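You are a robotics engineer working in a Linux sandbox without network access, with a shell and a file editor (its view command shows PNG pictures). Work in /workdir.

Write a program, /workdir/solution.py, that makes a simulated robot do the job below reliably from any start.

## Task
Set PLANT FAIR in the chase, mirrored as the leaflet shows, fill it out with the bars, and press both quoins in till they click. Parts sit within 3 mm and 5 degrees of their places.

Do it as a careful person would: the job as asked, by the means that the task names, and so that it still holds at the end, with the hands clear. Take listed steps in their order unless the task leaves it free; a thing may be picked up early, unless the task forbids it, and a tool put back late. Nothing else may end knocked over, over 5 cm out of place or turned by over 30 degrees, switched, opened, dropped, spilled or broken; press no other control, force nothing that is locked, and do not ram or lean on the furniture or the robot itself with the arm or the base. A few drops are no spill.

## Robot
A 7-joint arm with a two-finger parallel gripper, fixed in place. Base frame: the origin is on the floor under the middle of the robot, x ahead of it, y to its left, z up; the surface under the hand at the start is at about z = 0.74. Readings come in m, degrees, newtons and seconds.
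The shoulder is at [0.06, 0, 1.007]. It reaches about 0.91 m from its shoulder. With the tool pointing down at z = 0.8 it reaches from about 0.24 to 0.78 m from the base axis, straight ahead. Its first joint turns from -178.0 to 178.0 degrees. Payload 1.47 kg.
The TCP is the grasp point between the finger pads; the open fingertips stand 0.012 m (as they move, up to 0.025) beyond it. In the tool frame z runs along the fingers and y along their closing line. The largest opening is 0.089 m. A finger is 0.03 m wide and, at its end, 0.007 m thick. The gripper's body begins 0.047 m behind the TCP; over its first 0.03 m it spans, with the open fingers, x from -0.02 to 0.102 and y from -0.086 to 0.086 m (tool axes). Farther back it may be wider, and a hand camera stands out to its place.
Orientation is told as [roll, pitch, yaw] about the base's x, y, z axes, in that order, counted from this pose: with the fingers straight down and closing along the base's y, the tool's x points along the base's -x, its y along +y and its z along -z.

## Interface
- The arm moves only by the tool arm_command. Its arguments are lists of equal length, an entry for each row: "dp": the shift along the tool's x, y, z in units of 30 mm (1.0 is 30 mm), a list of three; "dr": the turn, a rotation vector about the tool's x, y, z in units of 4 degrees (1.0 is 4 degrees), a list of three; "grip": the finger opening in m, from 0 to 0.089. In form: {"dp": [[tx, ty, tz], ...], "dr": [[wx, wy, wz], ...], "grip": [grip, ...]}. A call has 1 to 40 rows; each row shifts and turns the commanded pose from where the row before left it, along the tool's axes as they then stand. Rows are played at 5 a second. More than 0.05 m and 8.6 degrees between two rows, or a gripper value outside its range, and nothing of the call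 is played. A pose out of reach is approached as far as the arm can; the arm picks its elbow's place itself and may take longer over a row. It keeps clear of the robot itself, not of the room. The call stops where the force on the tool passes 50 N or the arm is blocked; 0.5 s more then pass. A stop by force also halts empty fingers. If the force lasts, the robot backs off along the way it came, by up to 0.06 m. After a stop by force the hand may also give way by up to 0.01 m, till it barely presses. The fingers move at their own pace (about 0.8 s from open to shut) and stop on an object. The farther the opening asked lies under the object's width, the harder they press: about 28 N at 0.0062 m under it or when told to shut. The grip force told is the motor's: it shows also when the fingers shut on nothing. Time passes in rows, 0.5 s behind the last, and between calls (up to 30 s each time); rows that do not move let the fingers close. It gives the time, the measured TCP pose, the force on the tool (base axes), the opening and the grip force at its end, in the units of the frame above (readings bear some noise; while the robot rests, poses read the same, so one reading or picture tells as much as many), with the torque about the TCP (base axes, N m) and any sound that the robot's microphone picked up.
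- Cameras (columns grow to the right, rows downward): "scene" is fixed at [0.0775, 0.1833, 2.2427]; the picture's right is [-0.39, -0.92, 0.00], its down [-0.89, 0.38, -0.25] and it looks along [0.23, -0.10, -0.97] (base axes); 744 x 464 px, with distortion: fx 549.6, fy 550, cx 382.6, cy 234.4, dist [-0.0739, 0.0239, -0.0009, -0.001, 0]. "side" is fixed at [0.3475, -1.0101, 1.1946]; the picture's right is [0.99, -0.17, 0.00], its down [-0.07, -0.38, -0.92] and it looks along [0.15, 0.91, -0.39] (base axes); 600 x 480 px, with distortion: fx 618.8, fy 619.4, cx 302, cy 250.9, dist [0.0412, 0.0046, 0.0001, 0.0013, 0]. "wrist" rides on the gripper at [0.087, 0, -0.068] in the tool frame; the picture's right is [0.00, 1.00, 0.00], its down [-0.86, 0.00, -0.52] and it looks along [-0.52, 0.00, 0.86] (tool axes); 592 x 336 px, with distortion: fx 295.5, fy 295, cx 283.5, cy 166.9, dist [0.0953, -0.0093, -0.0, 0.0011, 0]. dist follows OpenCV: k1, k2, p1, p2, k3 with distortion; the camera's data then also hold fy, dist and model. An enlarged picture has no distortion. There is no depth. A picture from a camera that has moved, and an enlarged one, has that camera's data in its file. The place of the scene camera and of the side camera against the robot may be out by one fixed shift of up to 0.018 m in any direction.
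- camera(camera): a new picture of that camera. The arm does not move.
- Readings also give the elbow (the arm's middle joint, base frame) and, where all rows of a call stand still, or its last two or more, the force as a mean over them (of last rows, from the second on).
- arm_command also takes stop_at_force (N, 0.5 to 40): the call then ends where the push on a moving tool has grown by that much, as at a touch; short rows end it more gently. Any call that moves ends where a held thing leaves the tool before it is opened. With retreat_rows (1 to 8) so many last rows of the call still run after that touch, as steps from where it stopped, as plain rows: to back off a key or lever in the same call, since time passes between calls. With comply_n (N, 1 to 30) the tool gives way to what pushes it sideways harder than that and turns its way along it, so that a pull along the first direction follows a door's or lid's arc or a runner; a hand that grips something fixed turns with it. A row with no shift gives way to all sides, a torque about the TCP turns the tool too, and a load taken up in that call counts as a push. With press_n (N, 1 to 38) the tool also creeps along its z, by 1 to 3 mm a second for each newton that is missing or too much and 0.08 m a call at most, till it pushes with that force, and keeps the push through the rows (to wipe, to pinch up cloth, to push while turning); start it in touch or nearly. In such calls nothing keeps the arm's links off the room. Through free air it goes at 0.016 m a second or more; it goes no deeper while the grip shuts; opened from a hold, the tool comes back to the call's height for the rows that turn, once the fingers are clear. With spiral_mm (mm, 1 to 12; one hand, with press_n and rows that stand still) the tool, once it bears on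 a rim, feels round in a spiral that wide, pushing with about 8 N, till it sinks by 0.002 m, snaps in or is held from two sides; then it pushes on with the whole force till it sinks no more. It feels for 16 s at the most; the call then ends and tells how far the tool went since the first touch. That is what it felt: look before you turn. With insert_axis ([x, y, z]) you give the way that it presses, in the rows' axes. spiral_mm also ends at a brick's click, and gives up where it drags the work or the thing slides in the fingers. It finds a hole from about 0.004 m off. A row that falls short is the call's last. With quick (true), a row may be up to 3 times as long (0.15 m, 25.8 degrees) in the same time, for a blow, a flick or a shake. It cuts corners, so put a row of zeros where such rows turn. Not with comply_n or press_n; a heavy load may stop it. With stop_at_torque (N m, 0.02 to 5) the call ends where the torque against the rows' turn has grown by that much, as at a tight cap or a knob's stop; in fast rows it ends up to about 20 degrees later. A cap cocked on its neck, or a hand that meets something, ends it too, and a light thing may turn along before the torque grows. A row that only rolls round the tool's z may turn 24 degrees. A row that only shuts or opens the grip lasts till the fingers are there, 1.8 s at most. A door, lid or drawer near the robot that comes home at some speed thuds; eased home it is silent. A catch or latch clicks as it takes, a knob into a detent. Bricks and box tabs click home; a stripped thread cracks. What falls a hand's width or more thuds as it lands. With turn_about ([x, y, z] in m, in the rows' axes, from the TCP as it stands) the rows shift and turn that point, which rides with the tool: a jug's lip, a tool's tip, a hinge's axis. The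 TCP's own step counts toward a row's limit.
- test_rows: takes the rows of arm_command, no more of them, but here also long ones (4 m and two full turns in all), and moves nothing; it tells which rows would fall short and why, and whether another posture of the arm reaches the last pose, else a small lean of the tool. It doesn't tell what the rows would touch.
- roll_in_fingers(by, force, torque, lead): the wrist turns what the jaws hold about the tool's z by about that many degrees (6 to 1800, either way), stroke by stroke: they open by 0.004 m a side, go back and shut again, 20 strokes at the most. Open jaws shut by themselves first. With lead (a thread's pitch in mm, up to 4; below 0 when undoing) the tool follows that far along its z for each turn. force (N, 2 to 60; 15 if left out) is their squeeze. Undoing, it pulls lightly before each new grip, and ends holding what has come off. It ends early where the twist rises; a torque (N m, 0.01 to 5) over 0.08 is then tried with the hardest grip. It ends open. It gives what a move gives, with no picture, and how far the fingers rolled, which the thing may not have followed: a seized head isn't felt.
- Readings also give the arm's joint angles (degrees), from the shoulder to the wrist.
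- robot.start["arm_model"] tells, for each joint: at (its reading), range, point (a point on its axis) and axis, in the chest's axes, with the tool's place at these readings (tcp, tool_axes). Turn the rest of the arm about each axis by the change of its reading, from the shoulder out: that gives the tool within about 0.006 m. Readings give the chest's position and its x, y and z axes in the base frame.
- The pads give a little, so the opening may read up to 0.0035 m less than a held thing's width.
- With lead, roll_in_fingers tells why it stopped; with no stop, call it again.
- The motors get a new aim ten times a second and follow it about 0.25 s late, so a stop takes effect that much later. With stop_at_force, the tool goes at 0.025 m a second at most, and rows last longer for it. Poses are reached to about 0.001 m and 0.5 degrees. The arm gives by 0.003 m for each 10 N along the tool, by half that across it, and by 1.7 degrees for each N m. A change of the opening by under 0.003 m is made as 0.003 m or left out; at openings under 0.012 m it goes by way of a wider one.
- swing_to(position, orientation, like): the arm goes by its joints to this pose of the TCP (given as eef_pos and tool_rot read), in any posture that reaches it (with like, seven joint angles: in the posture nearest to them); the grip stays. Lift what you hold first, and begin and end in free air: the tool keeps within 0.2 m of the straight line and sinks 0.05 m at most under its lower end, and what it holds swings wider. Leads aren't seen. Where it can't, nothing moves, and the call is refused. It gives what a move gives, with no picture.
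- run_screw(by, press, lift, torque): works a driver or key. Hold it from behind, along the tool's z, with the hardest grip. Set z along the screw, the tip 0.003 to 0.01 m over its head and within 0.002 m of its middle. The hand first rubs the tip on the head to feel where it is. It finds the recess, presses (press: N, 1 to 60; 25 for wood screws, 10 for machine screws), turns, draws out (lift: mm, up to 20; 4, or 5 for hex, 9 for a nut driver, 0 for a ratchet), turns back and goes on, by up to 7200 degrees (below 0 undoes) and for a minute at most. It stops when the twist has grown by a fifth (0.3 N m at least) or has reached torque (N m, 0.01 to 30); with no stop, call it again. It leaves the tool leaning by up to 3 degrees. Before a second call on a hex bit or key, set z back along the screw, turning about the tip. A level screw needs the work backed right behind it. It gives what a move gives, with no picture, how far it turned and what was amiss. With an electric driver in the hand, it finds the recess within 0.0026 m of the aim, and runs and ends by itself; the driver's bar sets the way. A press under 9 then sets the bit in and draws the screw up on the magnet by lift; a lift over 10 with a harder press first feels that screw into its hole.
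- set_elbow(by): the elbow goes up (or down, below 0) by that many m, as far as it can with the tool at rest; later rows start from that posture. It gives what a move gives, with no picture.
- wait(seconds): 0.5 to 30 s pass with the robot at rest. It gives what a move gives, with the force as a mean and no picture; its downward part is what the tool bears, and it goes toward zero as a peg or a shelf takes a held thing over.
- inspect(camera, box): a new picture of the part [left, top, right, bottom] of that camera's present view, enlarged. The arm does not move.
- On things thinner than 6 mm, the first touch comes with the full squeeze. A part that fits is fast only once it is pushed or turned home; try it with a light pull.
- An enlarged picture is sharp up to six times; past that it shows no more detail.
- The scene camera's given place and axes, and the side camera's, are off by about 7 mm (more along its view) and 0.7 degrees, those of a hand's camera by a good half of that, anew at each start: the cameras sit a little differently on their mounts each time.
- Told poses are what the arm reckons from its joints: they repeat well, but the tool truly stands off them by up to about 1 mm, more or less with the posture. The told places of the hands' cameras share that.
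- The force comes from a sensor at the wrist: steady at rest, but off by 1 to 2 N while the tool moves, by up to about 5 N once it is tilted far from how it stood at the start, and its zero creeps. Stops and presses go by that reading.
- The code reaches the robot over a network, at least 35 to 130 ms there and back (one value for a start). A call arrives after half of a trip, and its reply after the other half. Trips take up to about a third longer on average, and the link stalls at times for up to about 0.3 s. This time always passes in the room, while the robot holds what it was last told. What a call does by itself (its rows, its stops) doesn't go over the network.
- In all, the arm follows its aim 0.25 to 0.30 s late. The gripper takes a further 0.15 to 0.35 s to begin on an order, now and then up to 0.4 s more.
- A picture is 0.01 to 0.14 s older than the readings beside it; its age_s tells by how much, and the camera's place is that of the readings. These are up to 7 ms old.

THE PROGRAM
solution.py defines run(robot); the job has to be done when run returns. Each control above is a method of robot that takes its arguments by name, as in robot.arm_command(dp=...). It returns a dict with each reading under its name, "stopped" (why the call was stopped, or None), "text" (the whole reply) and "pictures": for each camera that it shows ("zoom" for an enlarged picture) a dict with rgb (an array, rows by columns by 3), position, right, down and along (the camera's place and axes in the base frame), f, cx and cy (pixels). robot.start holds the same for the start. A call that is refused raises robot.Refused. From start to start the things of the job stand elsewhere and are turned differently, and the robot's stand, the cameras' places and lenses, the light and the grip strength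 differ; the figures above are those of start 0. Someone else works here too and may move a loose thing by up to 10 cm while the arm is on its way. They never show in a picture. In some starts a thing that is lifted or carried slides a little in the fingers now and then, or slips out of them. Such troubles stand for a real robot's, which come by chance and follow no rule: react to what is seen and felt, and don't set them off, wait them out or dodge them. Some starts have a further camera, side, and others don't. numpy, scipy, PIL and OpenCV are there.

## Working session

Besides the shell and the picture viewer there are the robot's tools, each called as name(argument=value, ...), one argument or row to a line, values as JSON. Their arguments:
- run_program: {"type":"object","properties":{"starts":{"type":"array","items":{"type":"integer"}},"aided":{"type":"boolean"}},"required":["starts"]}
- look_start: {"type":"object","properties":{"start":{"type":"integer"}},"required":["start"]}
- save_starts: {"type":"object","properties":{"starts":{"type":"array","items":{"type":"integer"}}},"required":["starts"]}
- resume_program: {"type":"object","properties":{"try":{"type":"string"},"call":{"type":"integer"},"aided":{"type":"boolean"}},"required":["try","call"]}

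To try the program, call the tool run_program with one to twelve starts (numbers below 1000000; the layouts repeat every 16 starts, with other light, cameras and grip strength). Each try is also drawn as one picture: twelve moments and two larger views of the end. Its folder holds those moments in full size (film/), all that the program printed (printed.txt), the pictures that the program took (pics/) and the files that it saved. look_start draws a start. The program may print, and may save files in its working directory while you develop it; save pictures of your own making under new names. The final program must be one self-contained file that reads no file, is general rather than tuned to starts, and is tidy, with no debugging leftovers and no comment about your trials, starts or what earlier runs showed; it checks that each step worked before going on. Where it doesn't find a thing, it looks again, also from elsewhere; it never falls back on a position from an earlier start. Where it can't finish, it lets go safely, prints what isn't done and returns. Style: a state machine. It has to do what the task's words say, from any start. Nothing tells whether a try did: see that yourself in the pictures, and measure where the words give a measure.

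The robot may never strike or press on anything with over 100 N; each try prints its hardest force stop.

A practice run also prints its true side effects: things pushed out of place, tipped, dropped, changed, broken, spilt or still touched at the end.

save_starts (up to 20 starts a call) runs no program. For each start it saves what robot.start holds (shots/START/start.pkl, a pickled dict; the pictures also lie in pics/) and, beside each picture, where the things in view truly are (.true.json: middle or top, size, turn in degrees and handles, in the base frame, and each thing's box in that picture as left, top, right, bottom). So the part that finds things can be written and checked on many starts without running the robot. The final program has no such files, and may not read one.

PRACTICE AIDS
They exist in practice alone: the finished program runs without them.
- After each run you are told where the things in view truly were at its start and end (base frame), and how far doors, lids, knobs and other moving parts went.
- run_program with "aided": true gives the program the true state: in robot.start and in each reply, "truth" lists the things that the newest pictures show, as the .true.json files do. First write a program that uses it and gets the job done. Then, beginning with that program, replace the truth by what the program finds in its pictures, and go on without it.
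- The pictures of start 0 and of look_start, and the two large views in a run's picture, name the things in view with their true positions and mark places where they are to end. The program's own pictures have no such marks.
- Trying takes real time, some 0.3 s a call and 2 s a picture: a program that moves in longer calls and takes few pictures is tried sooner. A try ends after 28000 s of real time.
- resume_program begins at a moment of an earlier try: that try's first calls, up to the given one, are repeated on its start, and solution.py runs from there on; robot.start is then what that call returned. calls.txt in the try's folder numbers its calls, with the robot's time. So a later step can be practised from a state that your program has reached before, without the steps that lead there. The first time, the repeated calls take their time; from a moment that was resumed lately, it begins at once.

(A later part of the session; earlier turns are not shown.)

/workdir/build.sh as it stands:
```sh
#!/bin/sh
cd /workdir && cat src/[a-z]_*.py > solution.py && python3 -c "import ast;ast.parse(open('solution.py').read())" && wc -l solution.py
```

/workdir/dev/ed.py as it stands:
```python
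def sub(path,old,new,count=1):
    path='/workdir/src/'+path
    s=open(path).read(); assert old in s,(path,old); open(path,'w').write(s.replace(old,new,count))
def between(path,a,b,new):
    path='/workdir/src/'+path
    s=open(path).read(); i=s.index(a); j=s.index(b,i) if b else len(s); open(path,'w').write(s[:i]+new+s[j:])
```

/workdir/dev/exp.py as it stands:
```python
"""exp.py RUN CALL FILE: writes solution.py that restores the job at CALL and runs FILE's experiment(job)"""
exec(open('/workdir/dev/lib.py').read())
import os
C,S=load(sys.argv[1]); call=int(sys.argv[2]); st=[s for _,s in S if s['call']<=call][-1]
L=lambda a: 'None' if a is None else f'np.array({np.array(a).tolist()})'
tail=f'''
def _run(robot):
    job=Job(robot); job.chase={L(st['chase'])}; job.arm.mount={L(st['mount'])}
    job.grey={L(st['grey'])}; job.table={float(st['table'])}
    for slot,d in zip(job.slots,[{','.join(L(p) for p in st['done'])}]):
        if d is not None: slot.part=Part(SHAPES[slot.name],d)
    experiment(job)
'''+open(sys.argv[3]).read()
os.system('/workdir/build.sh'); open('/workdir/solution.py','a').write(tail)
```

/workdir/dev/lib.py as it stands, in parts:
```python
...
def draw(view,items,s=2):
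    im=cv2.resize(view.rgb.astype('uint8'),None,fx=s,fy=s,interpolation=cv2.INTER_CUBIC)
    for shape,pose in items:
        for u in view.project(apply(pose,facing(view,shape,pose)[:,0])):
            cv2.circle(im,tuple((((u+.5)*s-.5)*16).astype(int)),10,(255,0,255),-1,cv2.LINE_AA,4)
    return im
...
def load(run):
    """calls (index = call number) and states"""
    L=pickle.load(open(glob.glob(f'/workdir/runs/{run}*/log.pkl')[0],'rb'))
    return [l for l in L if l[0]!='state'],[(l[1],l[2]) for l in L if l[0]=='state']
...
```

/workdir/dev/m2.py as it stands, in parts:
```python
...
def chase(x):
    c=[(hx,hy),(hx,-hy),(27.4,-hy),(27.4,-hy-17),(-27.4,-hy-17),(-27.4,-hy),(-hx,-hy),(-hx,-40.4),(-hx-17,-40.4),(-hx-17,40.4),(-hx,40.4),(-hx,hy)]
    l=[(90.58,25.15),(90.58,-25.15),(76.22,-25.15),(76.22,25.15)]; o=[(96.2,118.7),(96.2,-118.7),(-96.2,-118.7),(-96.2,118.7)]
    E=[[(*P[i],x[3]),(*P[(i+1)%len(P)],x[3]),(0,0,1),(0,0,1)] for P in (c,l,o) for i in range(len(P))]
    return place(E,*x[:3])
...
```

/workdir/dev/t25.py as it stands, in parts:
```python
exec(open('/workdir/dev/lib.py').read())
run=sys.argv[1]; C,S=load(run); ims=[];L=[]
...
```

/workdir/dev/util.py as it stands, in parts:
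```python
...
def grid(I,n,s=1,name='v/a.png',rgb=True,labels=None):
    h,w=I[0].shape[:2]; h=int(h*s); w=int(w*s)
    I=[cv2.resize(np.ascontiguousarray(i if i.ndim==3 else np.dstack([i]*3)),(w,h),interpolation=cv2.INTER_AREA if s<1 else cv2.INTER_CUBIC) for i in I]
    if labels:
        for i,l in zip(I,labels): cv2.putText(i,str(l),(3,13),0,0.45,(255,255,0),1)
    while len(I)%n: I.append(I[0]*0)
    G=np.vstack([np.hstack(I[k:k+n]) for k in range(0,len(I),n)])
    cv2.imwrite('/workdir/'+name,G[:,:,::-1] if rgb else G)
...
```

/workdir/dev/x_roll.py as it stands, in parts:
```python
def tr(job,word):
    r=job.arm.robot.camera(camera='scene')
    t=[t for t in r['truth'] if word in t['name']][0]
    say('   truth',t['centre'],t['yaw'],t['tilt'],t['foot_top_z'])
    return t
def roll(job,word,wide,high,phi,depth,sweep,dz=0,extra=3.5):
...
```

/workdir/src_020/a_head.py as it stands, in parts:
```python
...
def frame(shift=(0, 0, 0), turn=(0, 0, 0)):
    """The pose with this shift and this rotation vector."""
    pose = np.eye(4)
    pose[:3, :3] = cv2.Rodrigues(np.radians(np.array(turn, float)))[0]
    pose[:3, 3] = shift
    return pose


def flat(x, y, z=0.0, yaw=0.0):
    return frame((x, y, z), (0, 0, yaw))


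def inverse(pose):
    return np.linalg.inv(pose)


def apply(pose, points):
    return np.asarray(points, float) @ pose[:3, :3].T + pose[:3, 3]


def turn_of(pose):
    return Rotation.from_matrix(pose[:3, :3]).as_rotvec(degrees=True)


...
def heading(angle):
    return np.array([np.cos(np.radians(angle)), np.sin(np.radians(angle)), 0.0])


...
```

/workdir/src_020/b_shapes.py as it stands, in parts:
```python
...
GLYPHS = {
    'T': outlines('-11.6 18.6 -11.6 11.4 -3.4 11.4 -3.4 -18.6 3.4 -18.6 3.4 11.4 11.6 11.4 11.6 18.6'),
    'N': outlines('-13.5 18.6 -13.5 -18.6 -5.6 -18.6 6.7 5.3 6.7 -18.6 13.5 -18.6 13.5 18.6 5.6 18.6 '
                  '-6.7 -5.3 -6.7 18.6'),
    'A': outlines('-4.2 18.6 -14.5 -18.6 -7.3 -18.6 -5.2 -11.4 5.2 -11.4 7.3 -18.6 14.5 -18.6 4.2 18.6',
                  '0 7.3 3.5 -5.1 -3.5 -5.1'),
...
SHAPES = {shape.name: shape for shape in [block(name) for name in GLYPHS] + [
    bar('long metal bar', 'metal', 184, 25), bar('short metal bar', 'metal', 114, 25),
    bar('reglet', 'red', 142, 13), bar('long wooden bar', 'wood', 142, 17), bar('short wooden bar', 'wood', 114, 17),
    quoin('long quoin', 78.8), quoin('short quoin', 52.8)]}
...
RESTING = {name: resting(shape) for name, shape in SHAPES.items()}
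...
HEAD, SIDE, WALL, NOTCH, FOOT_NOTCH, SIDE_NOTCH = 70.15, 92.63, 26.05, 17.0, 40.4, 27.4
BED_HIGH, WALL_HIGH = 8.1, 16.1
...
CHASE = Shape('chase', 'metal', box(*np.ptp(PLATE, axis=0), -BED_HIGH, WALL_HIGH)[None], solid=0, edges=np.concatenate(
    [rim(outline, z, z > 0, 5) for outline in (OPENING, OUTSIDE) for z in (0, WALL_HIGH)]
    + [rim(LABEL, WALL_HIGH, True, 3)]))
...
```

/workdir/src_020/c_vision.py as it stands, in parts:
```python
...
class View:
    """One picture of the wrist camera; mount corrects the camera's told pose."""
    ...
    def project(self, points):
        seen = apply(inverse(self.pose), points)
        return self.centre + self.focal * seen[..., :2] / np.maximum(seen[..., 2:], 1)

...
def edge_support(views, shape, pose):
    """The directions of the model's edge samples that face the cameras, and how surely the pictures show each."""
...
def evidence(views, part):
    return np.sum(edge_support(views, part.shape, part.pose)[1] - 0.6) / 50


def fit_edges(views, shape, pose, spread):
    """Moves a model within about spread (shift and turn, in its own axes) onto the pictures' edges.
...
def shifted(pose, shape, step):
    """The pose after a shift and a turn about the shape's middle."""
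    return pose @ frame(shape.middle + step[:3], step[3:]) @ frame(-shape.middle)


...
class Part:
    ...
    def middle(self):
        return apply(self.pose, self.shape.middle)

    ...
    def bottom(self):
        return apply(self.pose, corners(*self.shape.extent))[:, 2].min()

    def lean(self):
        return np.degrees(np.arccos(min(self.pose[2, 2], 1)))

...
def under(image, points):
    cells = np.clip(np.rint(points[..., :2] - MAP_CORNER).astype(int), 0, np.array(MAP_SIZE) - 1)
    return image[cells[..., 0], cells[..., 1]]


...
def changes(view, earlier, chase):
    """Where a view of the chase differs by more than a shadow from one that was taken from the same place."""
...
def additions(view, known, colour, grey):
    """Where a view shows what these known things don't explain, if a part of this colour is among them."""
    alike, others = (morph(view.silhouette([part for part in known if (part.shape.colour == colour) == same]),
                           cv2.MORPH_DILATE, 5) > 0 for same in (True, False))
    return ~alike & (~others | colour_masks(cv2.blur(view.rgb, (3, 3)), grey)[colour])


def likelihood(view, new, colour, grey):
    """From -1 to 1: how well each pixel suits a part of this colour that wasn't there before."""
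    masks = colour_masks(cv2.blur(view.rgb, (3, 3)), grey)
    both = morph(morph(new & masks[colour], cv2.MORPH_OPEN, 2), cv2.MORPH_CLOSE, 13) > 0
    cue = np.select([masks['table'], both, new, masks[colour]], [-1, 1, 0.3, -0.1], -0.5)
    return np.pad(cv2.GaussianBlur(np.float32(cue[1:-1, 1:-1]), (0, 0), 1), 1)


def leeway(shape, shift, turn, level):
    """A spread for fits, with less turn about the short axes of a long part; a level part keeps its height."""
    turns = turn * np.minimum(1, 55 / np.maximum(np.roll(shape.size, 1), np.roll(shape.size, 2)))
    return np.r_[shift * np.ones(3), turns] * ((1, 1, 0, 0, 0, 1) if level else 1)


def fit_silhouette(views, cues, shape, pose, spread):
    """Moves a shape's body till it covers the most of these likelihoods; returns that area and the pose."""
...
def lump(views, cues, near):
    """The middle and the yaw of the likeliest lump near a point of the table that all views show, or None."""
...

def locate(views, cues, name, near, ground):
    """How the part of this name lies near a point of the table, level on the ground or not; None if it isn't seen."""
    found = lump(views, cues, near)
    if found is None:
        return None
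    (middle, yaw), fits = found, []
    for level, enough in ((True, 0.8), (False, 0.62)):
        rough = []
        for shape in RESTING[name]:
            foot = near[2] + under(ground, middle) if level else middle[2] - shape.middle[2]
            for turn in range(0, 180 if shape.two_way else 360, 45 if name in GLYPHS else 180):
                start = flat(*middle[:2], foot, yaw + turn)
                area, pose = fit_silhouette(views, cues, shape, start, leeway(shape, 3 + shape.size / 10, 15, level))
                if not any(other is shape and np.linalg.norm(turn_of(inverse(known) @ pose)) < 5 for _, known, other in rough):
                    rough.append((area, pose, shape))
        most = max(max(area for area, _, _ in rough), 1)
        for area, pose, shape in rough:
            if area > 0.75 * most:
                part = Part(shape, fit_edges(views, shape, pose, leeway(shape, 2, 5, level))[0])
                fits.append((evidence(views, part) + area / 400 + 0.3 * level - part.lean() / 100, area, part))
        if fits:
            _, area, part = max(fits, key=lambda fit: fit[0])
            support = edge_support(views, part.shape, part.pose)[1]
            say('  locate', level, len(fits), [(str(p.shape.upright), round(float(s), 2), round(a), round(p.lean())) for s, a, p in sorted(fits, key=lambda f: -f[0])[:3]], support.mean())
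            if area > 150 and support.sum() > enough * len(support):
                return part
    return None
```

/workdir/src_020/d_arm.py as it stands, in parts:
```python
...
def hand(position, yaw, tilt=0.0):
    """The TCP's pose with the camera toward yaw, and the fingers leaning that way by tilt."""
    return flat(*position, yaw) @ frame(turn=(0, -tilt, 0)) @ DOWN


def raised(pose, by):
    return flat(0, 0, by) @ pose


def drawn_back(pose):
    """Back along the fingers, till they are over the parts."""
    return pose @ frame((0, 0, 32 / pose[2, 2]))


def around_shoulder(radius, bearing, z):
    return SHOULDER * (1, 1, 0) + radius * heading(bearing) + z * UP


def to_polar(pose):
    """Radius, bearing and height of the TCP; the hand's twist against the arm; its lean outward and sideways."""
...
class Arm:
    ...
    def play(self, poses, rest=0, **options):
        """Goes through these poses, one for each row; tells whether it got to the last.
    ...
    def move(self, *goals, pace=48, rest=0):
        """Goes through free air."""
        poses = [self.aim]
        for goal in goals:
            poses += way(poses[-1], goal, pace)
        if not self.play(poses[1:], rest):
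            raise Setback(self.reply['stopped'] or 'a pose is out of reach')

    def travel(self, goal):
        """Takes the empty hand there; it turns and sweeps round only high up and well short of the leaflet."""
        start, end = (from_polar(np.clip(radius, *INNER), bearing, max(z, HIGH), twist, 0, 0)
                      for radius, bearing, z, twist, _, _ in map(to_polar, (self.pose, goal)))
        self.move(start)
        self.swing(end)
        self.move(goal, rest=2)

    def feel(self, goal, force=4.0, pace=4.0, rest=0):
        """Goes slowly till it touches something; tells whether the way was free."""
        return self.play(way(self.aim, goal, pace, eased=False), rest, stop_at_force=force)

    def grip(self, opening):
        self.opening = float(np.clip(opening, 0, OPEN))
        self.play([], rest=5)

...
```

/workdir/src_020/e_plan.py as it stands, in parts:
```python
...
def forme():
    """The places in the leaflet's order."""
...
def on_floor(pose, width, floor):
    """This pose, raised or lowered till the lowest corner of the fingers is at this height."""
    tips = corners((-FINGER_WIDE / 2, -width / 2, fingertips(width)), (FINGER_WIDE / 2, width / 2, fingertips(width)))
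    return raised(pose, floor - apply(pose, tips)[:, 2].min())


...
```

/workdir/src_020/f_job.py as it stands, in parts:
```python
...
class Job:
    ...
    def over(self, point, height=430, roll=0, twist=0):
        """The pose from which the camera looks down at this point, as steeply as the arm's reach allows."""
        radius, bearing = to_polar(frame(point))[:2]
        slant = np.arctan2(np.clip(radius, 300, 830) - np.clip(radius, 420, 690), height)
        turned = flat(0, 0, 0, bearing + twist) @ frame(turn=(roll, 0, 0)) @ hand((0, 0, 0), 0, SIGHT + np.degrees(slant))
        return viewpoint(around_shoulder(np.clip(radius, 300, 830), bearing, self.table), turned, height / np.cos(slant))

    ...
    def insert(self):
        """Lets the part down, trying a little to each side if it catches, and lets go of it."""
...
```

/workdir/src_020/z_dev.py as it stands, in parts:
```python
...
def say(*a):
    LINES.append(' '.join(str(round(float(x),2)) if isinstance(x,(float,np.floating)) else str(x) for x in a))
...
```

View /workdir/v/a.png

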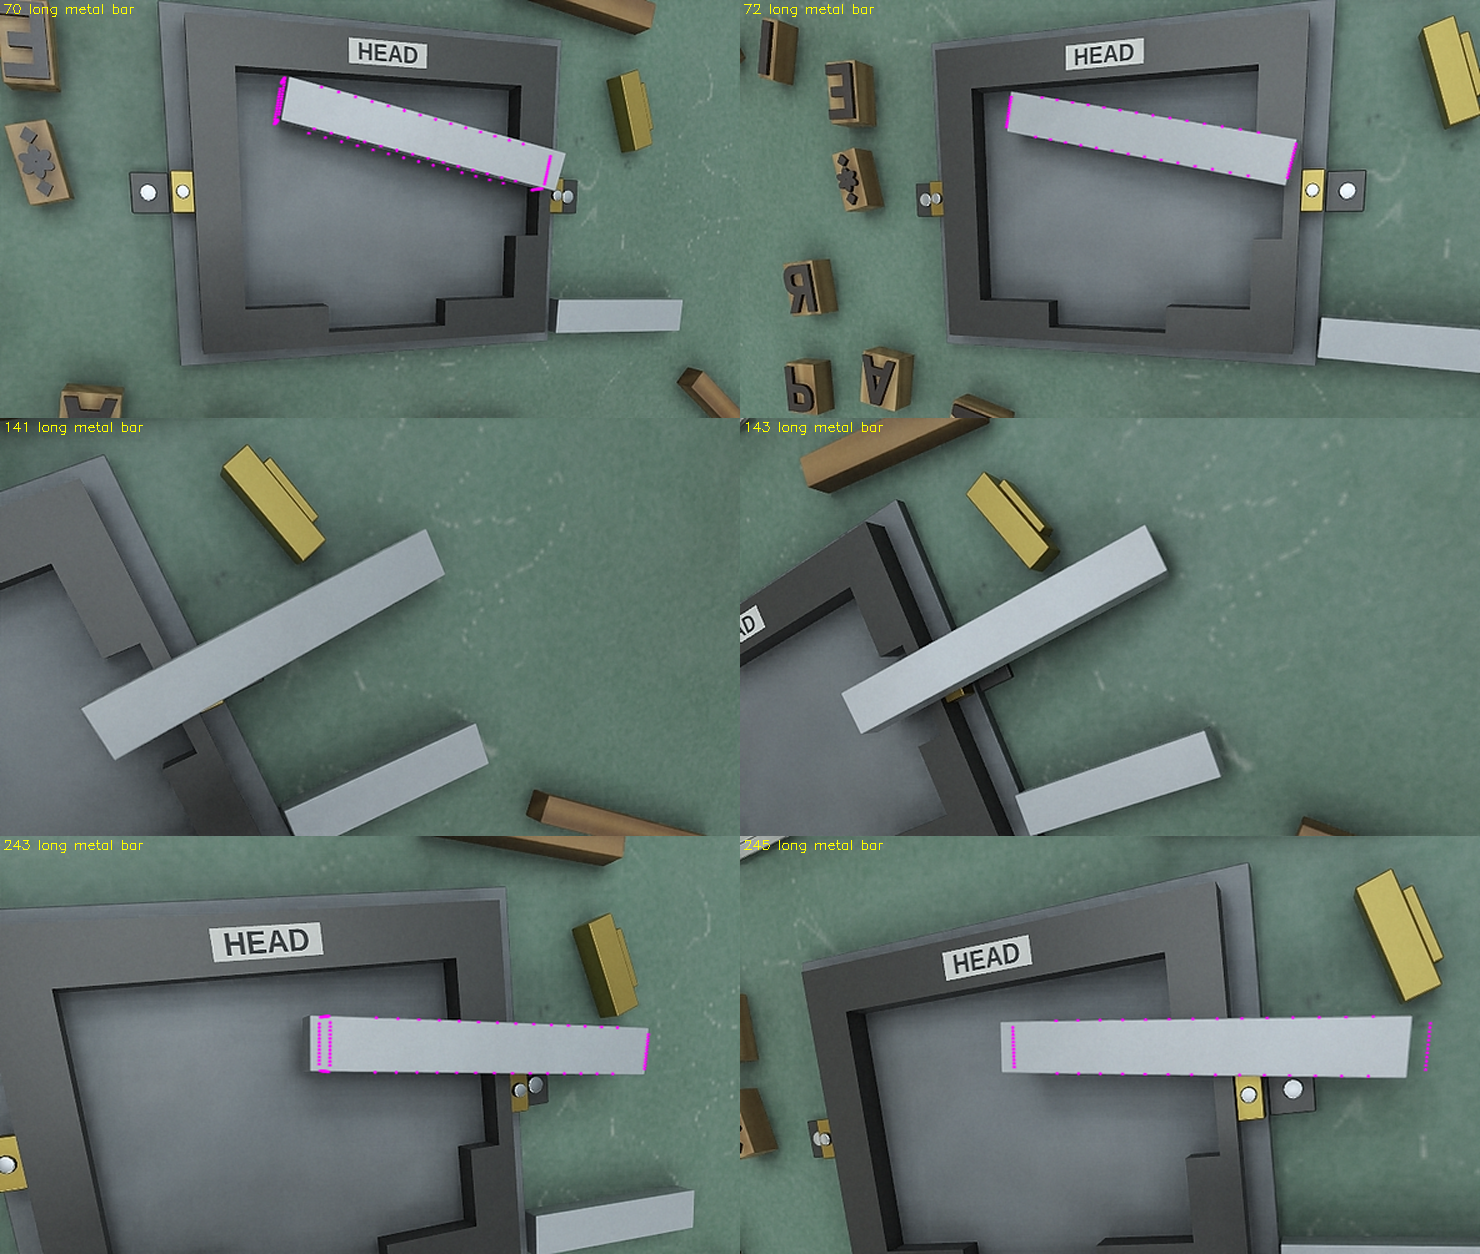

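```bash
cd /workdir; cat > dev/cases.py <<'EOF'
"""cases.py RUN...: collects the relocate cases of these runs in dev/cases/*.pkl"""
exec(open('/workdir/dev/lib.py').read())
import os
os.makedirs('/workdir/dev/cases',exist_ok=True)
def shape_of(name,up): return [sh for sh in RESTING[name] if str(sh.upright)==str(up)][0]
for run in sys.argv[1:]:
    C,S=load(run); ref=None; fix=None; names=[s.name for s in forme()]
    for k,(n,s) in enumerate(S[:-1]):
        nxt=S[k+1][1]
        ns=[i for i in range(s['call']+1,nxt['call']+1) if C[i][0]=='inspect']
        if s.get('fixtures') is not None: fix=s['fixtures']
        if n=='check' and S[k+1][0]=='choose': ref=ns
        if n=='relocate':
            near=np.append(s['leads'][-1][:2],s['table'])
            known=[(p[0],p[1],p[2]) for p in s['parts'] if p[0]!='oddment']+[(nm,None,p) for nm,p in zip(names,s['done']) if p is not None]
            by=np.all(np.abs(apply(inverse(s['chase']),near)[:2])<(130,190))
            for j in range(0,len(ns),2):
                pic=lambda i:C[i][2]['pictures']['zoom']
                pickle.dump(dict(views=[pic(i) for i in ns[j:j+2]],refs=[pic(i) for i in ref] if by and j==0 else None,known=known,near=near,name=s['slot'],mount=s['mount'],grey=s['grey'],chase=s['chase'],fix=fix,truth=C[ns[j]][2].get('truth')),open(f'/workdir/dev/cases/{run}_{ns[j]:04d}.pkl','wb'))
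EOF
python3 dev/cases.py 020_start22 020_start23 020_start24; ls dev/cases | wc -l
cat >> dev/lib.py <<'EOF'
def shape_of(name,up): return [sh for sh in RESTING[name] if str(sh.upright)==str(up)][0]
def case(path):
    c=pickle.load(open(path,'rb')); views=[View(p,c['mount']) for p in c['views']]
    refs=[View(p,c['mount']) for p in c['refs']] if c['refs'] else (None,None)
    known=[Part(shape_of(n,u),p) for n,u,p in c['known']]+[Part(CHASE,c['chase'])]
    colour=SHAPES[c['name']].colour; cues=[]
    for view,earlier in zip(views,refs):
        new=additions(view,known,colour,c['grey'])
        cues.append(likelihood(view,new|changes(view,earlier,c['chase']) if earlier else new,colour,c['grey']))
    c['ground']=np.kron(c['fix'].astype(np.float32),np.ones((2,2),np.float32)); c['knownparts']=known
    return c,views,cues
EOF
cat > dev/t26.py <<'EOF'
exec(open('/workdir/dev/lib.py').read())
import os
from multiprocessing import Pool
cv2.setNumThreads(1)
def one(f):
    c,views,cues=case(f); t=time.process_time()
    p=locate(views,cues,c['name'],c['near'],c['ground'])
    t=time.process_time()-t
    if p is None: return f,c['name'],None,t
    return f,c['name'],(p.shape.upright,p.pose,edge_support(views,p.shape,p.pose)[1].mean(),evidence(views,p),p.lean(),p.bottom()-c['near'][2]),t
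fs=sorted(glob.glob('/workdir/dev/cases/*'+(sys.argv[2] if len(sys.argv)>2 else '')+'*.pkl'))
with Pool(2) as pool: R=pool.map(one,fs,1)
pickle.dump(R,open(f'/workdir/dev/res_{sys.argv[1]}.pkl','wb'))
for f,n,r,t in R:
    if r is None or r[2]<0.84 or r[4]>0: print(os.path.basename(f)[:-4],n,r and (str(r[0]),*[round(float(x),2) for x in r[2:]]),round(t,1))
print(len(R),np.mean([t for *_,t in R]))
EOF
OMP_NUM_THREADS=1 OPENBLAS_NUM_THREADS=1 python3 dev/t26.py old
```

```text
88
020_start22_0066 long metal bar ('None', 0.81, 0.69, 0.0, 0.0) 0.4
020_start22_0085 long metal bar ('None', 0.64, 0.11, 0.0, 24.2) 0.6
020_start22_0147 short metal bar ('None', 0.87, 0.87, 8.61, 6.04) 0.6
020_start22_0272 A ('[-90   0   0]', 0.78, 0.94, 0.0, 8.1) 8.2
020_start22_0381 P ('None', 0.85, 1.63, 0.0, 8.1) 2.8
020_start22_0395 P ('None', 0.84, 1.53, 0.0, 8.1) 2.9
020_start22_0423 P ('None', 0.84, 1.53, 0.0, 8.1) 2.7
020_start22_0451 P ('None', 0.82, 1.45, 0.0, 8.1) 2.8
020_start22_0481 P ('None', 0.81, 1.32, 0.0, 8.1) 2.6
020_start22_0609 I ('[90  0  0]', 0.9, 1.15, 1.57, 24.76) 4.9
020_start22_0641 I ('None', 0.83, 1.12, 0.0, 0.0) 2.1
020_start22_0706 F ('None', 0.72, 0.72, 0.84, 22.22) 6.6
020_start22_0765 flower ('None', 0.92, 2.07, 0.0, 0.0) 2.5
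020_start22_0784 flower ('None', 0.94, 1.98, 0.81, 30.43) 6.1
020_start22_0879 short wooden bar ('None', 0.95, 0.82, 0.0, 0.0) 0.1
020_start22_0936 long quoin ('[-90   0   0]', 0.92, 1.24, 0.0, 24.2) 0.4
020_start22_0953 long quoin ('[-90   0   0]', 0.81, 0.91, 0.0, 0.0) 0.4
020_start23_0070 long metal bar ('None', 0.62, 0.07, 1.52, 5.63) 0.5
020_start23_0106 long metal bar ('None', 0.99, 0.82, 0.0, 0.0) 0.2
020_start23_0125 long metal bar ('None', 0.83, 0.69, 6.26, 8.24) 0.5
020_start23_0141 long metal bar None 0.6
020_start23_0171 long metal bar None 0.4
020_start23_0177 long metal bar None 0.5
020_start23_0183 long metal bar ('None', 0.64, 0.12, 3.5, -1.75) 0.5
020_start23_0237 long metal bar None 0.5
020_start23_0243 long metal bar ('None', 0.64, 0.12, 4.2, 14.15) 0.5
020_start23_0426 short metal bar ('[-90   0   0]', 0.82, 0.72, 0.0, 0.0) 0.3
020_start23_0443 short metal bar ('[-90   0   0]', 0.84, 0.78, 0.0, 0.0) 0.3
020_start23_0460 short metal bar ('[-90   0   0]', 0.79, 0.62, 0.53, -0.84) 0.5
020_start23_0477 short metal bar ('[-90   0   0]', 0.83, 0.76, 0.0, 0.0) 0.3
020_start23_0494 short metal bar ('[-90   0   0]', 0.83, 0.75, 0.0, 0.0) 0.3
020_start23_0511 short metal bar ('[-90   0   0]', 0.87, 0.87, 0.0, 0.0) 0.3
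020_start23_0545 short metal bar ('[-90   0   0]', 0.87, 0.88, 0.0, 0.0) 0.3
020_start23_0562 short metal bar ('[-90   0   0]', 0.83, 0.74, 0.0, 0.0) 0.3
020_start24_0085 long metal bar None 0.5
020_start24_0091 long metal bar ('None', 0.98, 0.78, 7.78, 7.68) 0.5
020_start24_0300 L ('None', 0.93, 1.71, 0.0, 0.0) 2.4
020_start24_0407 P ('[-90   0   0]', 0.83, 0.83, 0.0, 0.0) 2.7
020_start24_0424 P ('None', 0.92, 2.37, 0.0, 0.0) 2.8
020_start24_0575 reglet ('[-90   0   0]', 0.98, 0.97, 0.0, 8.1) 0.2
88 1.5842776320795453
```

```bash
cd /workdir; cat > /tmp/e1.py <<'EOF'
import sys; sys.path.insert(0,'/workdir/dev')
from ed import *
between('c_vision.py','def locate(',None,'''def polished(views, part, level):
    """The best of the fits that start near the best one so far."""
    random, shape = np.random.default_rng(0), part.shape
    for scale in np.linspace(2, 0.5, 8 if level else 24):
        spread = scale * leeway(shape, 1.2 + shape.size / 70, 5, level)
        start = shifted(part.pose, shape, spread * random.normal(size=6))
        part = max(part, Part(shape, fit_edges(views, shape, start, spread)[0]), key=lambda fit: evidence(views, fit))
    return part


def locate(views, cues, name, near, ground):
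    """How the part of this name lies near a point of the table, level on the ground or not; None if it isn't seen."""
    found = lump(views, cues, near)
    if found is None:
        return None
    (middle, yaw), fits = found, []
    for level, enough in ((True, 0.85), (False, 0.7)):
        rough = []
        for shape in RESTING[name]:
            foot = near[2] + under(ground, middle) if level else middle[2] - shape.middle[2]
            for turn in range(0, 180 if shape.two_way else 360, 45 if name in GLYPHS else 180):
                start = flat(*middle[:2], foot, yaw + turn)
                area, pose = fit_silhouette(views, cues, shape, start, leeway(shape, 3 + shape.size / 10, 15, level))
                if not any(other is shape and np.linalg.norm(turn_of(inverse(known) @ pose)) < 5 for _, known, other in rough):
                    rough.append((area, pose, shape))
        most = max(max(area for area, _, _ in rough), 200)

        def rank(fit):
            return evidence(views, fit[0]) + 3 * fit[1] / max(most, 1200) + 0.3 * fit[2] - fit[0].lean() / 100
        finer = [(Part(shape, fit_edges(views, shape, pose, leeway(shape, 2, 5, level))[0]), area, level)
                 for area, pose, shape in rough if area > 0.75 * most]
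        fits += [(polished(views, part, level), area, level) for part, area, _ in sorted(finer, key=rank)[-3:]]
        if fits:
            part = max(fits, key=rank)[0]
            support = edge_support(views, part.shape, part.pose)[1]
            say('  locate', level, [(str(f[0].shape.upright), round(float(rank(f)), 2), round(f[1]), round(f[0].lean())) for f in sorted(fits, key=rank)[:-4:-1]], support.mean())
            if support.sum() > enough * len(support):
                return part
    return None


''')
EOF
python3 /tmp/e1.py; OMP_NUM_THREADS=1 OPENBLAS_NUM_THREADS=1 python3 dev/t26.py new
```

```text
020_start22_0066 long metal bar ('None', 0.82, 0.71, 0.0, 0.0) 3.7
020_start22_0085 long metal bar ('None', 0.92, 0.98, 3.44, 16.63) 3.4
020_start22_0147 short metal bar ('None', 0.87, 0.9, 8.56, 6.21) 3.4
020_start22_0272 A ('[-90   0   0]', 0.79, 1.0, 0.0, 8.1) 10.8
020_start22_0381 P ('None', 0.87, 1.76, 0.0, 8.1) 3.7
020_start22_0451 P ('None', 0.83, 1.49, 0.0, 8.1) 10.0
020_start22_0481 P ('None', 0.84, 1.51, 0.81, 6.81) 10.9
020_start22_0609 I ('[-90   0   0]', 0.9, 1.26, 2.21, 24.62) 8.3
020_start22_0641 I ('None', 0.95, 1.67, 0.22, -1.56) 8.6
020_start22_0706 F ('None', 0.92, 1.89, 0.56, 29.62) 10.8
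020_start22_0765 flower ('None', 0.92, 2.13, 0.0, 0.0) 4.1
020_start22_0784 flower ('None', 0.94, 1.99, 0.57, 30.48) 10.3
020_start22_0879 short wooden bar ('None', 0.95, 0.82, 0.0, 0.0) 0.3
020_start22_0936 long quoin ('[-90   0   0]', 0.93, 1.25, 0.0, 24.2) 1.3
020_start22_0953 long quoin ('[-90   0   0]', 0.97, 1.62, 0.62, -2.97) 4.3
020_start23_0070 long metal bar ('None', 0.91, 0.84, 7.26, 7.41) 3.8
020_start23_0106 long metal bar ('None', 0.99, 0.82, 0.0, 0.0) 0.4
020_start23_0125 long metal bar ('None', 0.96, 0.95, 12.71, 7.07) 3.6
020_start23_0141 long metal bar ('None', 0.98, 1.01, 10.34, -0.97) 3.7
020_start23_0171 long metal bar None 2.9
020_start23_0177 long metal bar None 3.2
020_start23_0183 long metal bar ('None', 0.98, 1.02, 10.22, -0.93) 3.8
020_start23_0237 long metal bar ('None', 0.91, 0.97, 0.31, 22.81) 3.8
020_start23_0243 long metal bar ('None', 0.91, 0.82, 0.45, 23.56) 3.0
020_start23_0392 short metal bar ('[-90   0   0]', 0.85, 0.81, 0.72, -0.6) 3.8
020_start23_0426 short metal bar ('[-90   0   0]', 0.82, 0.73, 0.44, -0.47) 3.7
020_start23_0443 short metal bar ('[-90   0   0]', 0.84, 0.8, 0.49, -1.14) 3.7
020_start23_0460 short metal bar ('[-90   0   0]', 0.79, 0.62, 0.53, -0.84) 2.9
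020_start23_0477 short metal bar ('[-90   0   0]', 0.84, 0.77, 0.74, -0.49) 3.7
020_start23_0494 short metal bar ('[-90   0   0]', 0.84, 0.79, 0.0, 0.0) 3.6
020_start23_0511 short metal bar ('[-90   0   0]', 0.87, 0.89, 0.0, 0.0) 1.1
020_start23_0528 short metal bar ('[-90   0   0]', 0.86, 0.84, 0.0, 0.0) 1.1
020_start23_0545 short metal bar ('[-90   0   0]', 0.87, 0.89, 0.0, 0.0) 1.1
020_start23_0562 short metal bar ('[-90   0   0]', 0.84, 0.78, 0.5, -0.8) 3.6
020_start24_0085 long metal bar ('None', 0.97, 0.98, 7.98, 7.48) 3.1
020_start24_0091 long metal bar ('None', 0.99, 0.8, 7.81, 7.67) 3.3
020_start24_0300 L ('None', 0.94, 1.73, 0.0, 0.0) 3.3
020_start24_0407 P ('None', 0.95, 2.39, 14.32, -1.06) 12.0
020_start24_0424 P ('None', 0.92, 2.4, 0.0, 0.0) 4.5
020_start24_0575 reglet ('[-90   0   0]', 0.98, 0.97, 0.0, 8.1) 0.9
88 3.7233178725340896
```

```bash
cd /workdir; cat > dev/t27.py <<'EOF'
exec(open('/workdir/dev/lib.py').read())
R=pickle.load(open(f'/workdir/dev/res_{sys.argv[1]}.pkl','rb')); ims=[];L=[]
for f,n,r,t in R:
    if any(a in f for a in sys.argv[2:]):
        c,views,cues=case(f)
        for v in views:
            m=v.project(r[1][:3,3] if r else c['near']); h=70 if n in GLYPHS else 140
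            im=draw(v,[(shape_of(n,r[0]),r[1])] if r else [],3)
            im=cv2.getRectSubPix(im,(6*h,6*h),tuple(map(float,3*m)))
            ims.append(cv2.resize(im,(360,360),interpolation=cv2.INTER_AREA)); L.append(f[-16:-4]+' '+n)
grid(ims,4,1,labels=L)
EOF
python3 dev/t27.py new 24_0407 22_0272 22_0451 22_0706 24_0575 23_0460; grep -B12 -A40 "missed the P" runs/020_start24/trace.txt | grep -v -E "^# choose|  held|  gripped|  down True|  at " | cut -c1-150 | sed -n 1,40p; tail -12 runs/020_start24/trace.txt | cut -c1-150
```

```text
P set [580.39 -12.97 790.09 -77.09   0.     0.  ] 53.6 18.1
  grip 39.6 41.6 [-0.18 -0.72 -1.41] [0.7, 0.4, 1.3]
SETBACK a part has slipped out of the fingers
# recover call 469 t 870.5
# relocate call 472 t 875.8
  locate True 14 [('None', 4.55, 1064, 0), ('[-90   0   0]', 3.78, 1067, 0), ('[-90   0   0]', 3.77, 1084, 0)] 0.85
  located None [ 20.84 -66.86   0.  ] 3.59 0.0
P set [580.49 -12.92 790.09 -73.49   0.     0.  ] 53.6 18.1
  grip 37.2 41.6 [ 0.19 -0.69 -1.91] [0.0, 0.6, 2.5]
SETBACK the fingers missed the P
# recover call 483 t 899.8
# relocate call 486 t 904.8
  locate True 16 [('None', 4.53, 1074, 0), ('[-90   0   0]', 3.72, 1093, 0), ('[-90   0   0]', 3.64, 1075, 0)] 0.84
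  located None [ 21.23 -66.95   0.  ] 3.24 0.0
P set [580.86 -12.92 790.09 -73.84   0.     0.  ] 53.6 18.1
  grip 37.2 41.6 [ 0.09 -0.63 -2.01] [1.1, 1.2, 1.5]
SETBACK the fingers missed the P
# recover call 497 t 929.3
# relocate call 500 t 934.2
  locate True 10 [('None', 4.71, 1080, 0), ('[-90   0   0]', 3.86, 1095, 0), ('[-90   0   0]', 3.81, 1076, 0)] 0.87
  located None [ 21.66 -67.64   0.  ] 2.14 0.0
P set [581.39 -12.97 790.09 -74.89   0.     0.  ] 53.6 18.1
  grip 37.2 41.6 [-0.22 -0.46 -2.11] [1.4, 0.6, 1.5]
SETBACK the fingers missed the P
# recover call 511 t 956.7
# relocate call 514 t 961.7
  locate True 11 [('None', 4.65, 1081, 0), ('[-90   0   0]', 3.94, 1095, 0), ('[-90   0   0]', 3.91, 1079, 0)] 0.86
  located None [ 21.72 -67.58   0.  ] 2.14 0.0
P set [581.43 -12.97 790.09 -74.89   0.     0.  ] 53.6 18.1
  grip 37.2 41.6 [ 0.13 -0.19 -1.71] [-0.3, 0.4, 2.2]
SETBACK the fingers missed the P
# recover call 525 t 984.2
# relocate call 528 t 989.3
  locate True 14 [('None', 4.67, 1083, 0), ('[-90   0   0]', 3.91, 1094, 0), ('[-90   0   0]', 3.88, 1070, 0)] 0.86
  located None [ 21.53 -67.6    0.  ] 1.32 0.0
P set [581.22 -12.97 790.09 -75.7    0.     0.  ] 53.6 18.1
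  grip 39.6 41.6 [-0.39 -0.33 -1.61] [-0.6, 0.6, 1.8]
  check long metal bar 0.88 0.96 0.98 [ 0.8  -0.39  0.  ] 0.07 -0.49 3.62
  check P 0.8 0.82 0.91 [0.62 0.54 0.  ] 0.33 0.52 2.45
reglet set [679.97 -54.29 768.19 -86.94   0.     0.  ] 24.6 3.0
  seen 0.89 [-0.07 -0.02  0.  ] -0.41
  grip 12.7 12.6 [ 0.1   0.66 -0.51] [0.0, 0.9, -1.1]
  gripped 0.64 0.94 [ 0.58 -0.11  0.  ]
INJECT 33.54
SETBACK a part has slipped out of the fingers
# recover call 568 t 1061.8
# relocate call 571 t 1067.0
  locate True 3 [('[-90   0   0]', 7.08, 2331, 0), ('[-90   0   0]', 7.08, 2331, 0), ('None', 5.1, 1791, 0)] 0.97
  located [-90   0   0] [ -6.98 -11.19   0.  ] -89.06 0.0
# choose call 577 t 1075.4
NO GRASP reglet
# finish call 577 t 1075.4
```

View /workdir/v/a.png

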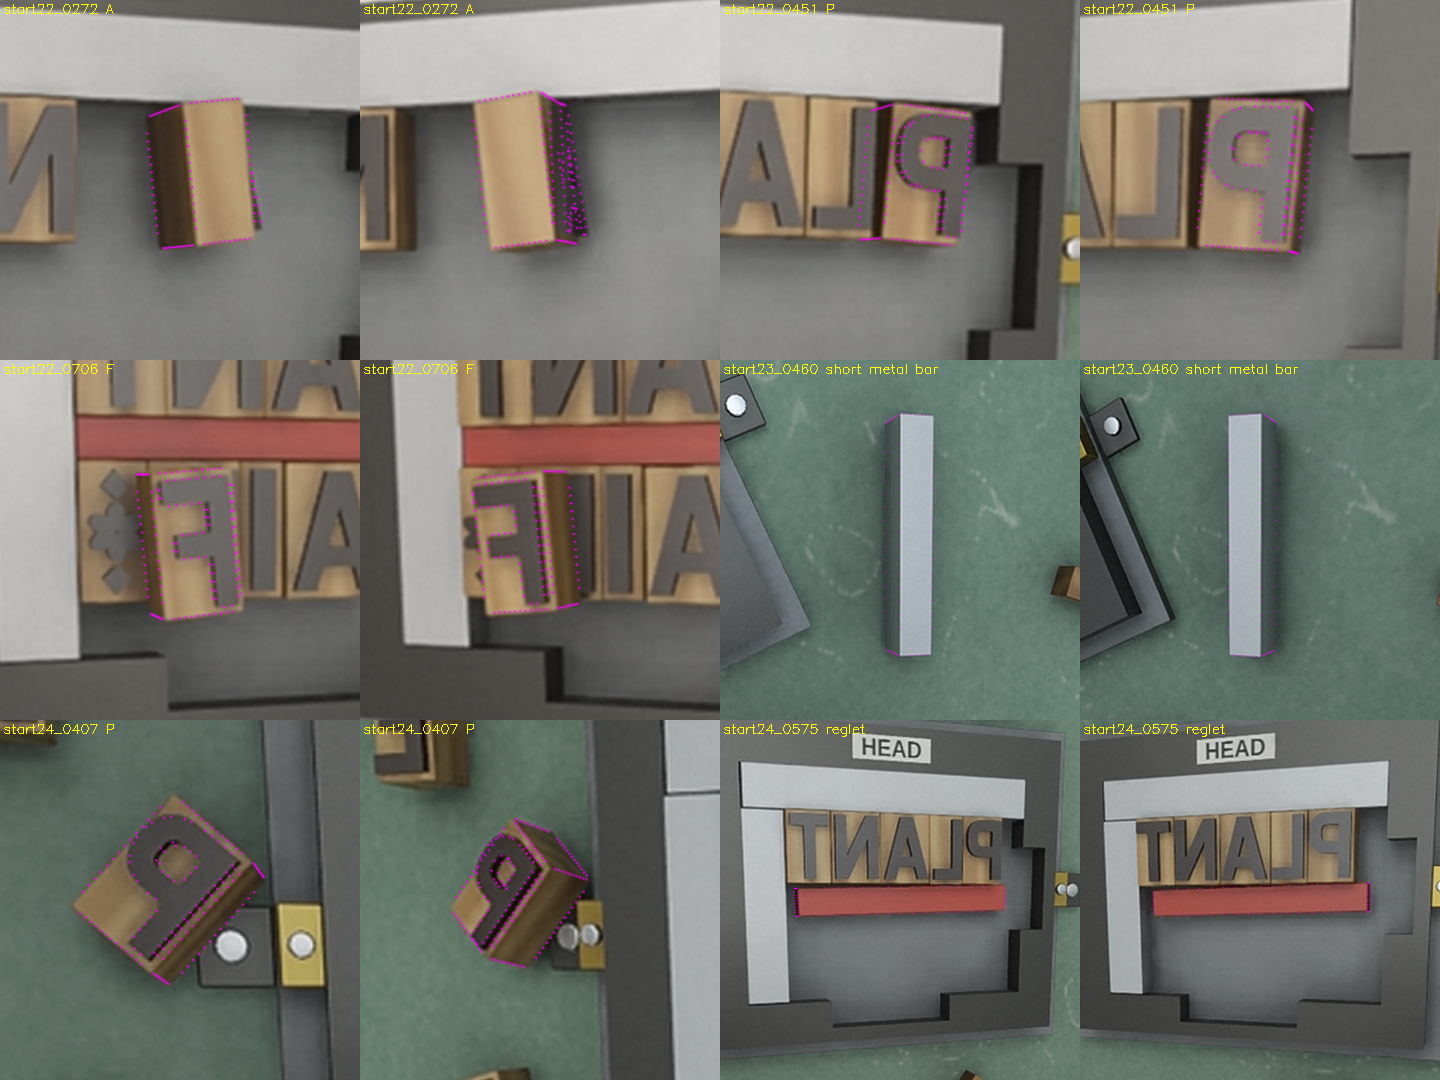

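```bash
cd /workdir
cat > dev/x_roll2.py <<'EOF'
exec_=None
EOF
sed -n '1,24p' dev/x_roll.py > dev/x_roll2.py; cat >> dev/x_roll2.py <<'EOF'
def ledge(job,phi,tips,extra,end_y):
    arm=job.arm
    t=tr(job,'reglet'); c=1000*np.array(t['centre']); width=16.8
    P=flat(*c[:2],1000*t['foot_top_z'][0]+0.4,t['yaw'])
    side=min((0,180),key=lambda s:abs(to_polar(P@hand((0,0,0),s))[3]))
    hold=on_floor(hand(36*heading(side),side),width,tips)
    rest=job.chase@flat(-HEAD-WALL/2+3,end_y*(SIDE+WALL-15),WALL_HIGH,90*end_y-side)
    sense=1 if rest[0,1]<0 else -1
    end=rest@frame(turn=(-sense*phi,0,0))@frame((0,-sense*width/2,0))@hold
    arm.opening=width+12
    arm.travel(drawn_back(P@hold)); arm.feel(P@hold,rest=2); arm.grip(0); say('grip',arm.width,width)
    arm.move(raised(arm.pose,50),raised(end,45),raised(end,10),pace=25,rest=2)
    free=arm.feel(raised(end,-3),2,1.5)
    say('down',free,arm.pose[2,3]-end[2,3],arm.reply['force'],arm.width,arm.reply['elbow'])
    arm.grip(arm.width+extra); say('open',arm.width,arm.reply['force'])
    arm.move(drawn_back(arm.pose),pace=10)
    arm.travel(job.over(around_shoulder(420,60,0)))
    t=tr(job,'reglet'); say('RESULT',t['tilt'],phi,tips,extra)
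def experiment(job):
    arm=job.arm
    for opening,rolls in ((17,(64,72,80)),(35,(64,72)),(55,(56,64))):
        arm.opening=opening
        for roll_ in rolls:
            pose=flat(620,-190,0,-20)@frame(turn=(0,-roll_,0))@hand((0,0,0),90)
            low=on_floor(pose,opening,job.table+3+6.6*np.sin(np.radians(roll_)))
            arm.travel(raised(low,100)) if roll_==64 and opening==17 else arm.move(raised(low,100),rest=2)
            free=arm.feel(low,2,3,rest=1)
            F,M=np.array(arm.reply['force']),np.array(arm.reply['moment'])
            say('roll',opening,roll_,free,'tcp over table',arm.pose[2,3]-job.table,arm.pose[2,3]-low[2,3],F,M)
            if not free:
                arm.play([],rest=6,press_n=1) if False else arm.play([raised(arm.aim,-2)],rest=3)
                F2,M2=np.array(arm.reply['force'])-F,np.array(arm.reply['moment'])-M
                say('    lever',F2,M2,1000*np.cross(F2,M2)/(F2@F2))
            arm.move(raised(arm.pose,100))
    roll(job,'reglet',12.6,16.8,50,5.5,12)
    ledge(job,65,3,10,-1)
EOF
python3 dev/exp.py 018_start16 215 dev/x_roll2.py
```

```text
1513 solution.py
```

resume_program(
  try="018_start16",
  call=215,
  aided=true,
)

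```text
start 16: the program ran to its end; ended at 505 s after 52 calls; force stops 0; side effects: none; picture: runs/023_start16/film.png
truly, at the start (base frame, m): long metal bar middle [0.545, -0.35, 0.749], turned -1.0 degrees; short metal bar middle [0.587, -0.246, 0.749], turned 172.0 degrees; red reglet middle [0.62, -0.501, 0.749], turned 144.0 degrees; short wooden bar middle [0.414, -0.071, 0.749], turned 154.0 degrees; long wooden bar middle [0.527, -0.405, 0.749], turned -172.0 degrees; wood type t block middle [0.535, 0.392, 0.752], turned -163.0 degrees; wood type n block middle [0.576, 0.177, 0.752], turned 23.0 degrees; wood type a block middle [0.813, 0.383, 0.752], turned 9.0 degrees; wood type l block middle [0.332, 0.356, 0.752], turned 100.0 degrees; wood type p block middle [0.734, 0.501, 0.752], turned -91.0 degrees; flower ornament middle [0.763, -0.101, 0.752], turned -131.0 degrees; wood type r block middle [0.361, 0.163, 0.752], turned 140.0 degrees; wood type i block middle [0.622, 0.303, 0.752], turned -169.0 degrees; wood type a block middle [0.368, 0.032, 0.752], turned 54.0 degrees; wood type f block middle [0.508, 0.303, 0.752], turned -143.0 degrees; flower ornament middle [0.797, 0.299, 0.752], turned -85.0 degrees
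truly, at the end (base frame, m): long metal bar middle [0.663, -0.01, 0.757], turned 90.0 degrees; short metal bar middle [0.593, 0.07, 0.757], turned 180.0 degrees; red reglet middle [0.518, -0.111, 0.773], turned 90.0 degrees; short wooden bar middle [0.416, -0.067, 0.749], turned 151.0 degrees; long wooden bar middle [0.527, -0.405, 0.749], turned -172.0 degrees; wood type t block middle [0.628, 0.044, 0.76], turned -90.0 degrees; wood type n block middle [0.629, 0.015, 0.76], turned 90.0 degrees; wood type a block middle [0.813, 0.383, 0.752], turned 9.0 degrees; wood type l block middle [0.628, -0.045, 0.76], turned -90.0 degrees; wood type p block middle [0.628, -0.071, 0.76], turned -90.0 degrees; flower ornament middle [0.763, -0.101, 0.752], turned -131.0 degrees; wood type r block middle [0.361, 0.163, 0.752], turned 140.0 degrees; wood type i block middle [0.622, 0.303, 0.752], turned -169.0 degrees; wood type a block middle [0.628, -0.017, 0.76], turned -90.0 degrees; wood type f block middle [0.508, 0.303, 0.752], turned -143.0 degrees; flower ornament middle [0.797, 0.299, 0.752], turned -85.0 degrees
```

```bash
cd /workdir; cat runs/023_start16/trace.txt | cut -c1-220
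```

```text
roll 17 64 False tcp over table 35.6 7.96 [ 0.2 -0.1 -0.3] [-0.01 -0.04  0.01]
    lever [-0.8  0.1  3.2] [0.11 0.21 0.02] [-61.52  33.79 -16.44]
roll 17 72 False tcp over table 44.3 19.14 [ 0.2 -0.2 -0.3] [-0.01 -0.06  0.04]
    lever [-0.8  0.3  3.4] [0.07 0.23 0.01] [-63.38  20.02 -16.68]
   !! stopped in row 20: the arm was blocked (hand on something outside); the commanded pose is now the measured one
roll 17 80 False tcp over table 85.7 63.45 [ 0.3 -0.1 -0.4] [-0.02 -0.07  0.01]
    lever [ 0.1 -0.1  0. ] [0.01 0.02 0.  ] [ -0.   0. 150.]
roll 35 64 False tcp over table 41.3 5.87 [ 0.4 -0.2 -0.3] [-0.01 -0.04  0.02]
    lever [-0.6  0.2  3. ] [ 0.07  0.23 -0.01] [-73.62  21.7  -16.17]
roll 35 72 False tcp over table 49.3 15.79 [ 0.4 -0.2  0. ] [0.01 0.01 0.02]
    lever [-0.5  0.1  3.4] [0.1  0.22 0.01] [-63.2   29.19 -10.15]
roll 55 56 True tcp over table 45.1 1.51 [ 0.3 -0.3 -0.2] [ 0.01 -0.01  0.03]
roll 55 64 False tcp over table 44.8 1.49 [ 0.2 -0.1  0.2] [0.02 0.01 0.02]
    lever [-0.5  0.   2.8] [0.08 0.22 0.01] [-76.14  28.31 -13.6 ]
   truth [0.464, -0.499, 0.749] 135.0 0 [0.74, 0.757]
grip 12.9 12.6
down False -0.95 [-0.1, -0.1, -0.2] 12.9
open 16.3 [-0.2, -0.6, 1.6]
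   truth [0.471, -0.493, 0.75] 135.0 55 [0.739, 0.76]
grip 17.1 16.8
down False -0.95 [-0.1, -0.7, 0.1] 17.1 [0.0392, -0.2969, 1.0081]
open 27.0 [0.0, -0.5, -0.5]
   truth [0.518, -0.111, 0.773] 90.0 0 [0.764, 0.781]
RESULT 0 65 3 10
```

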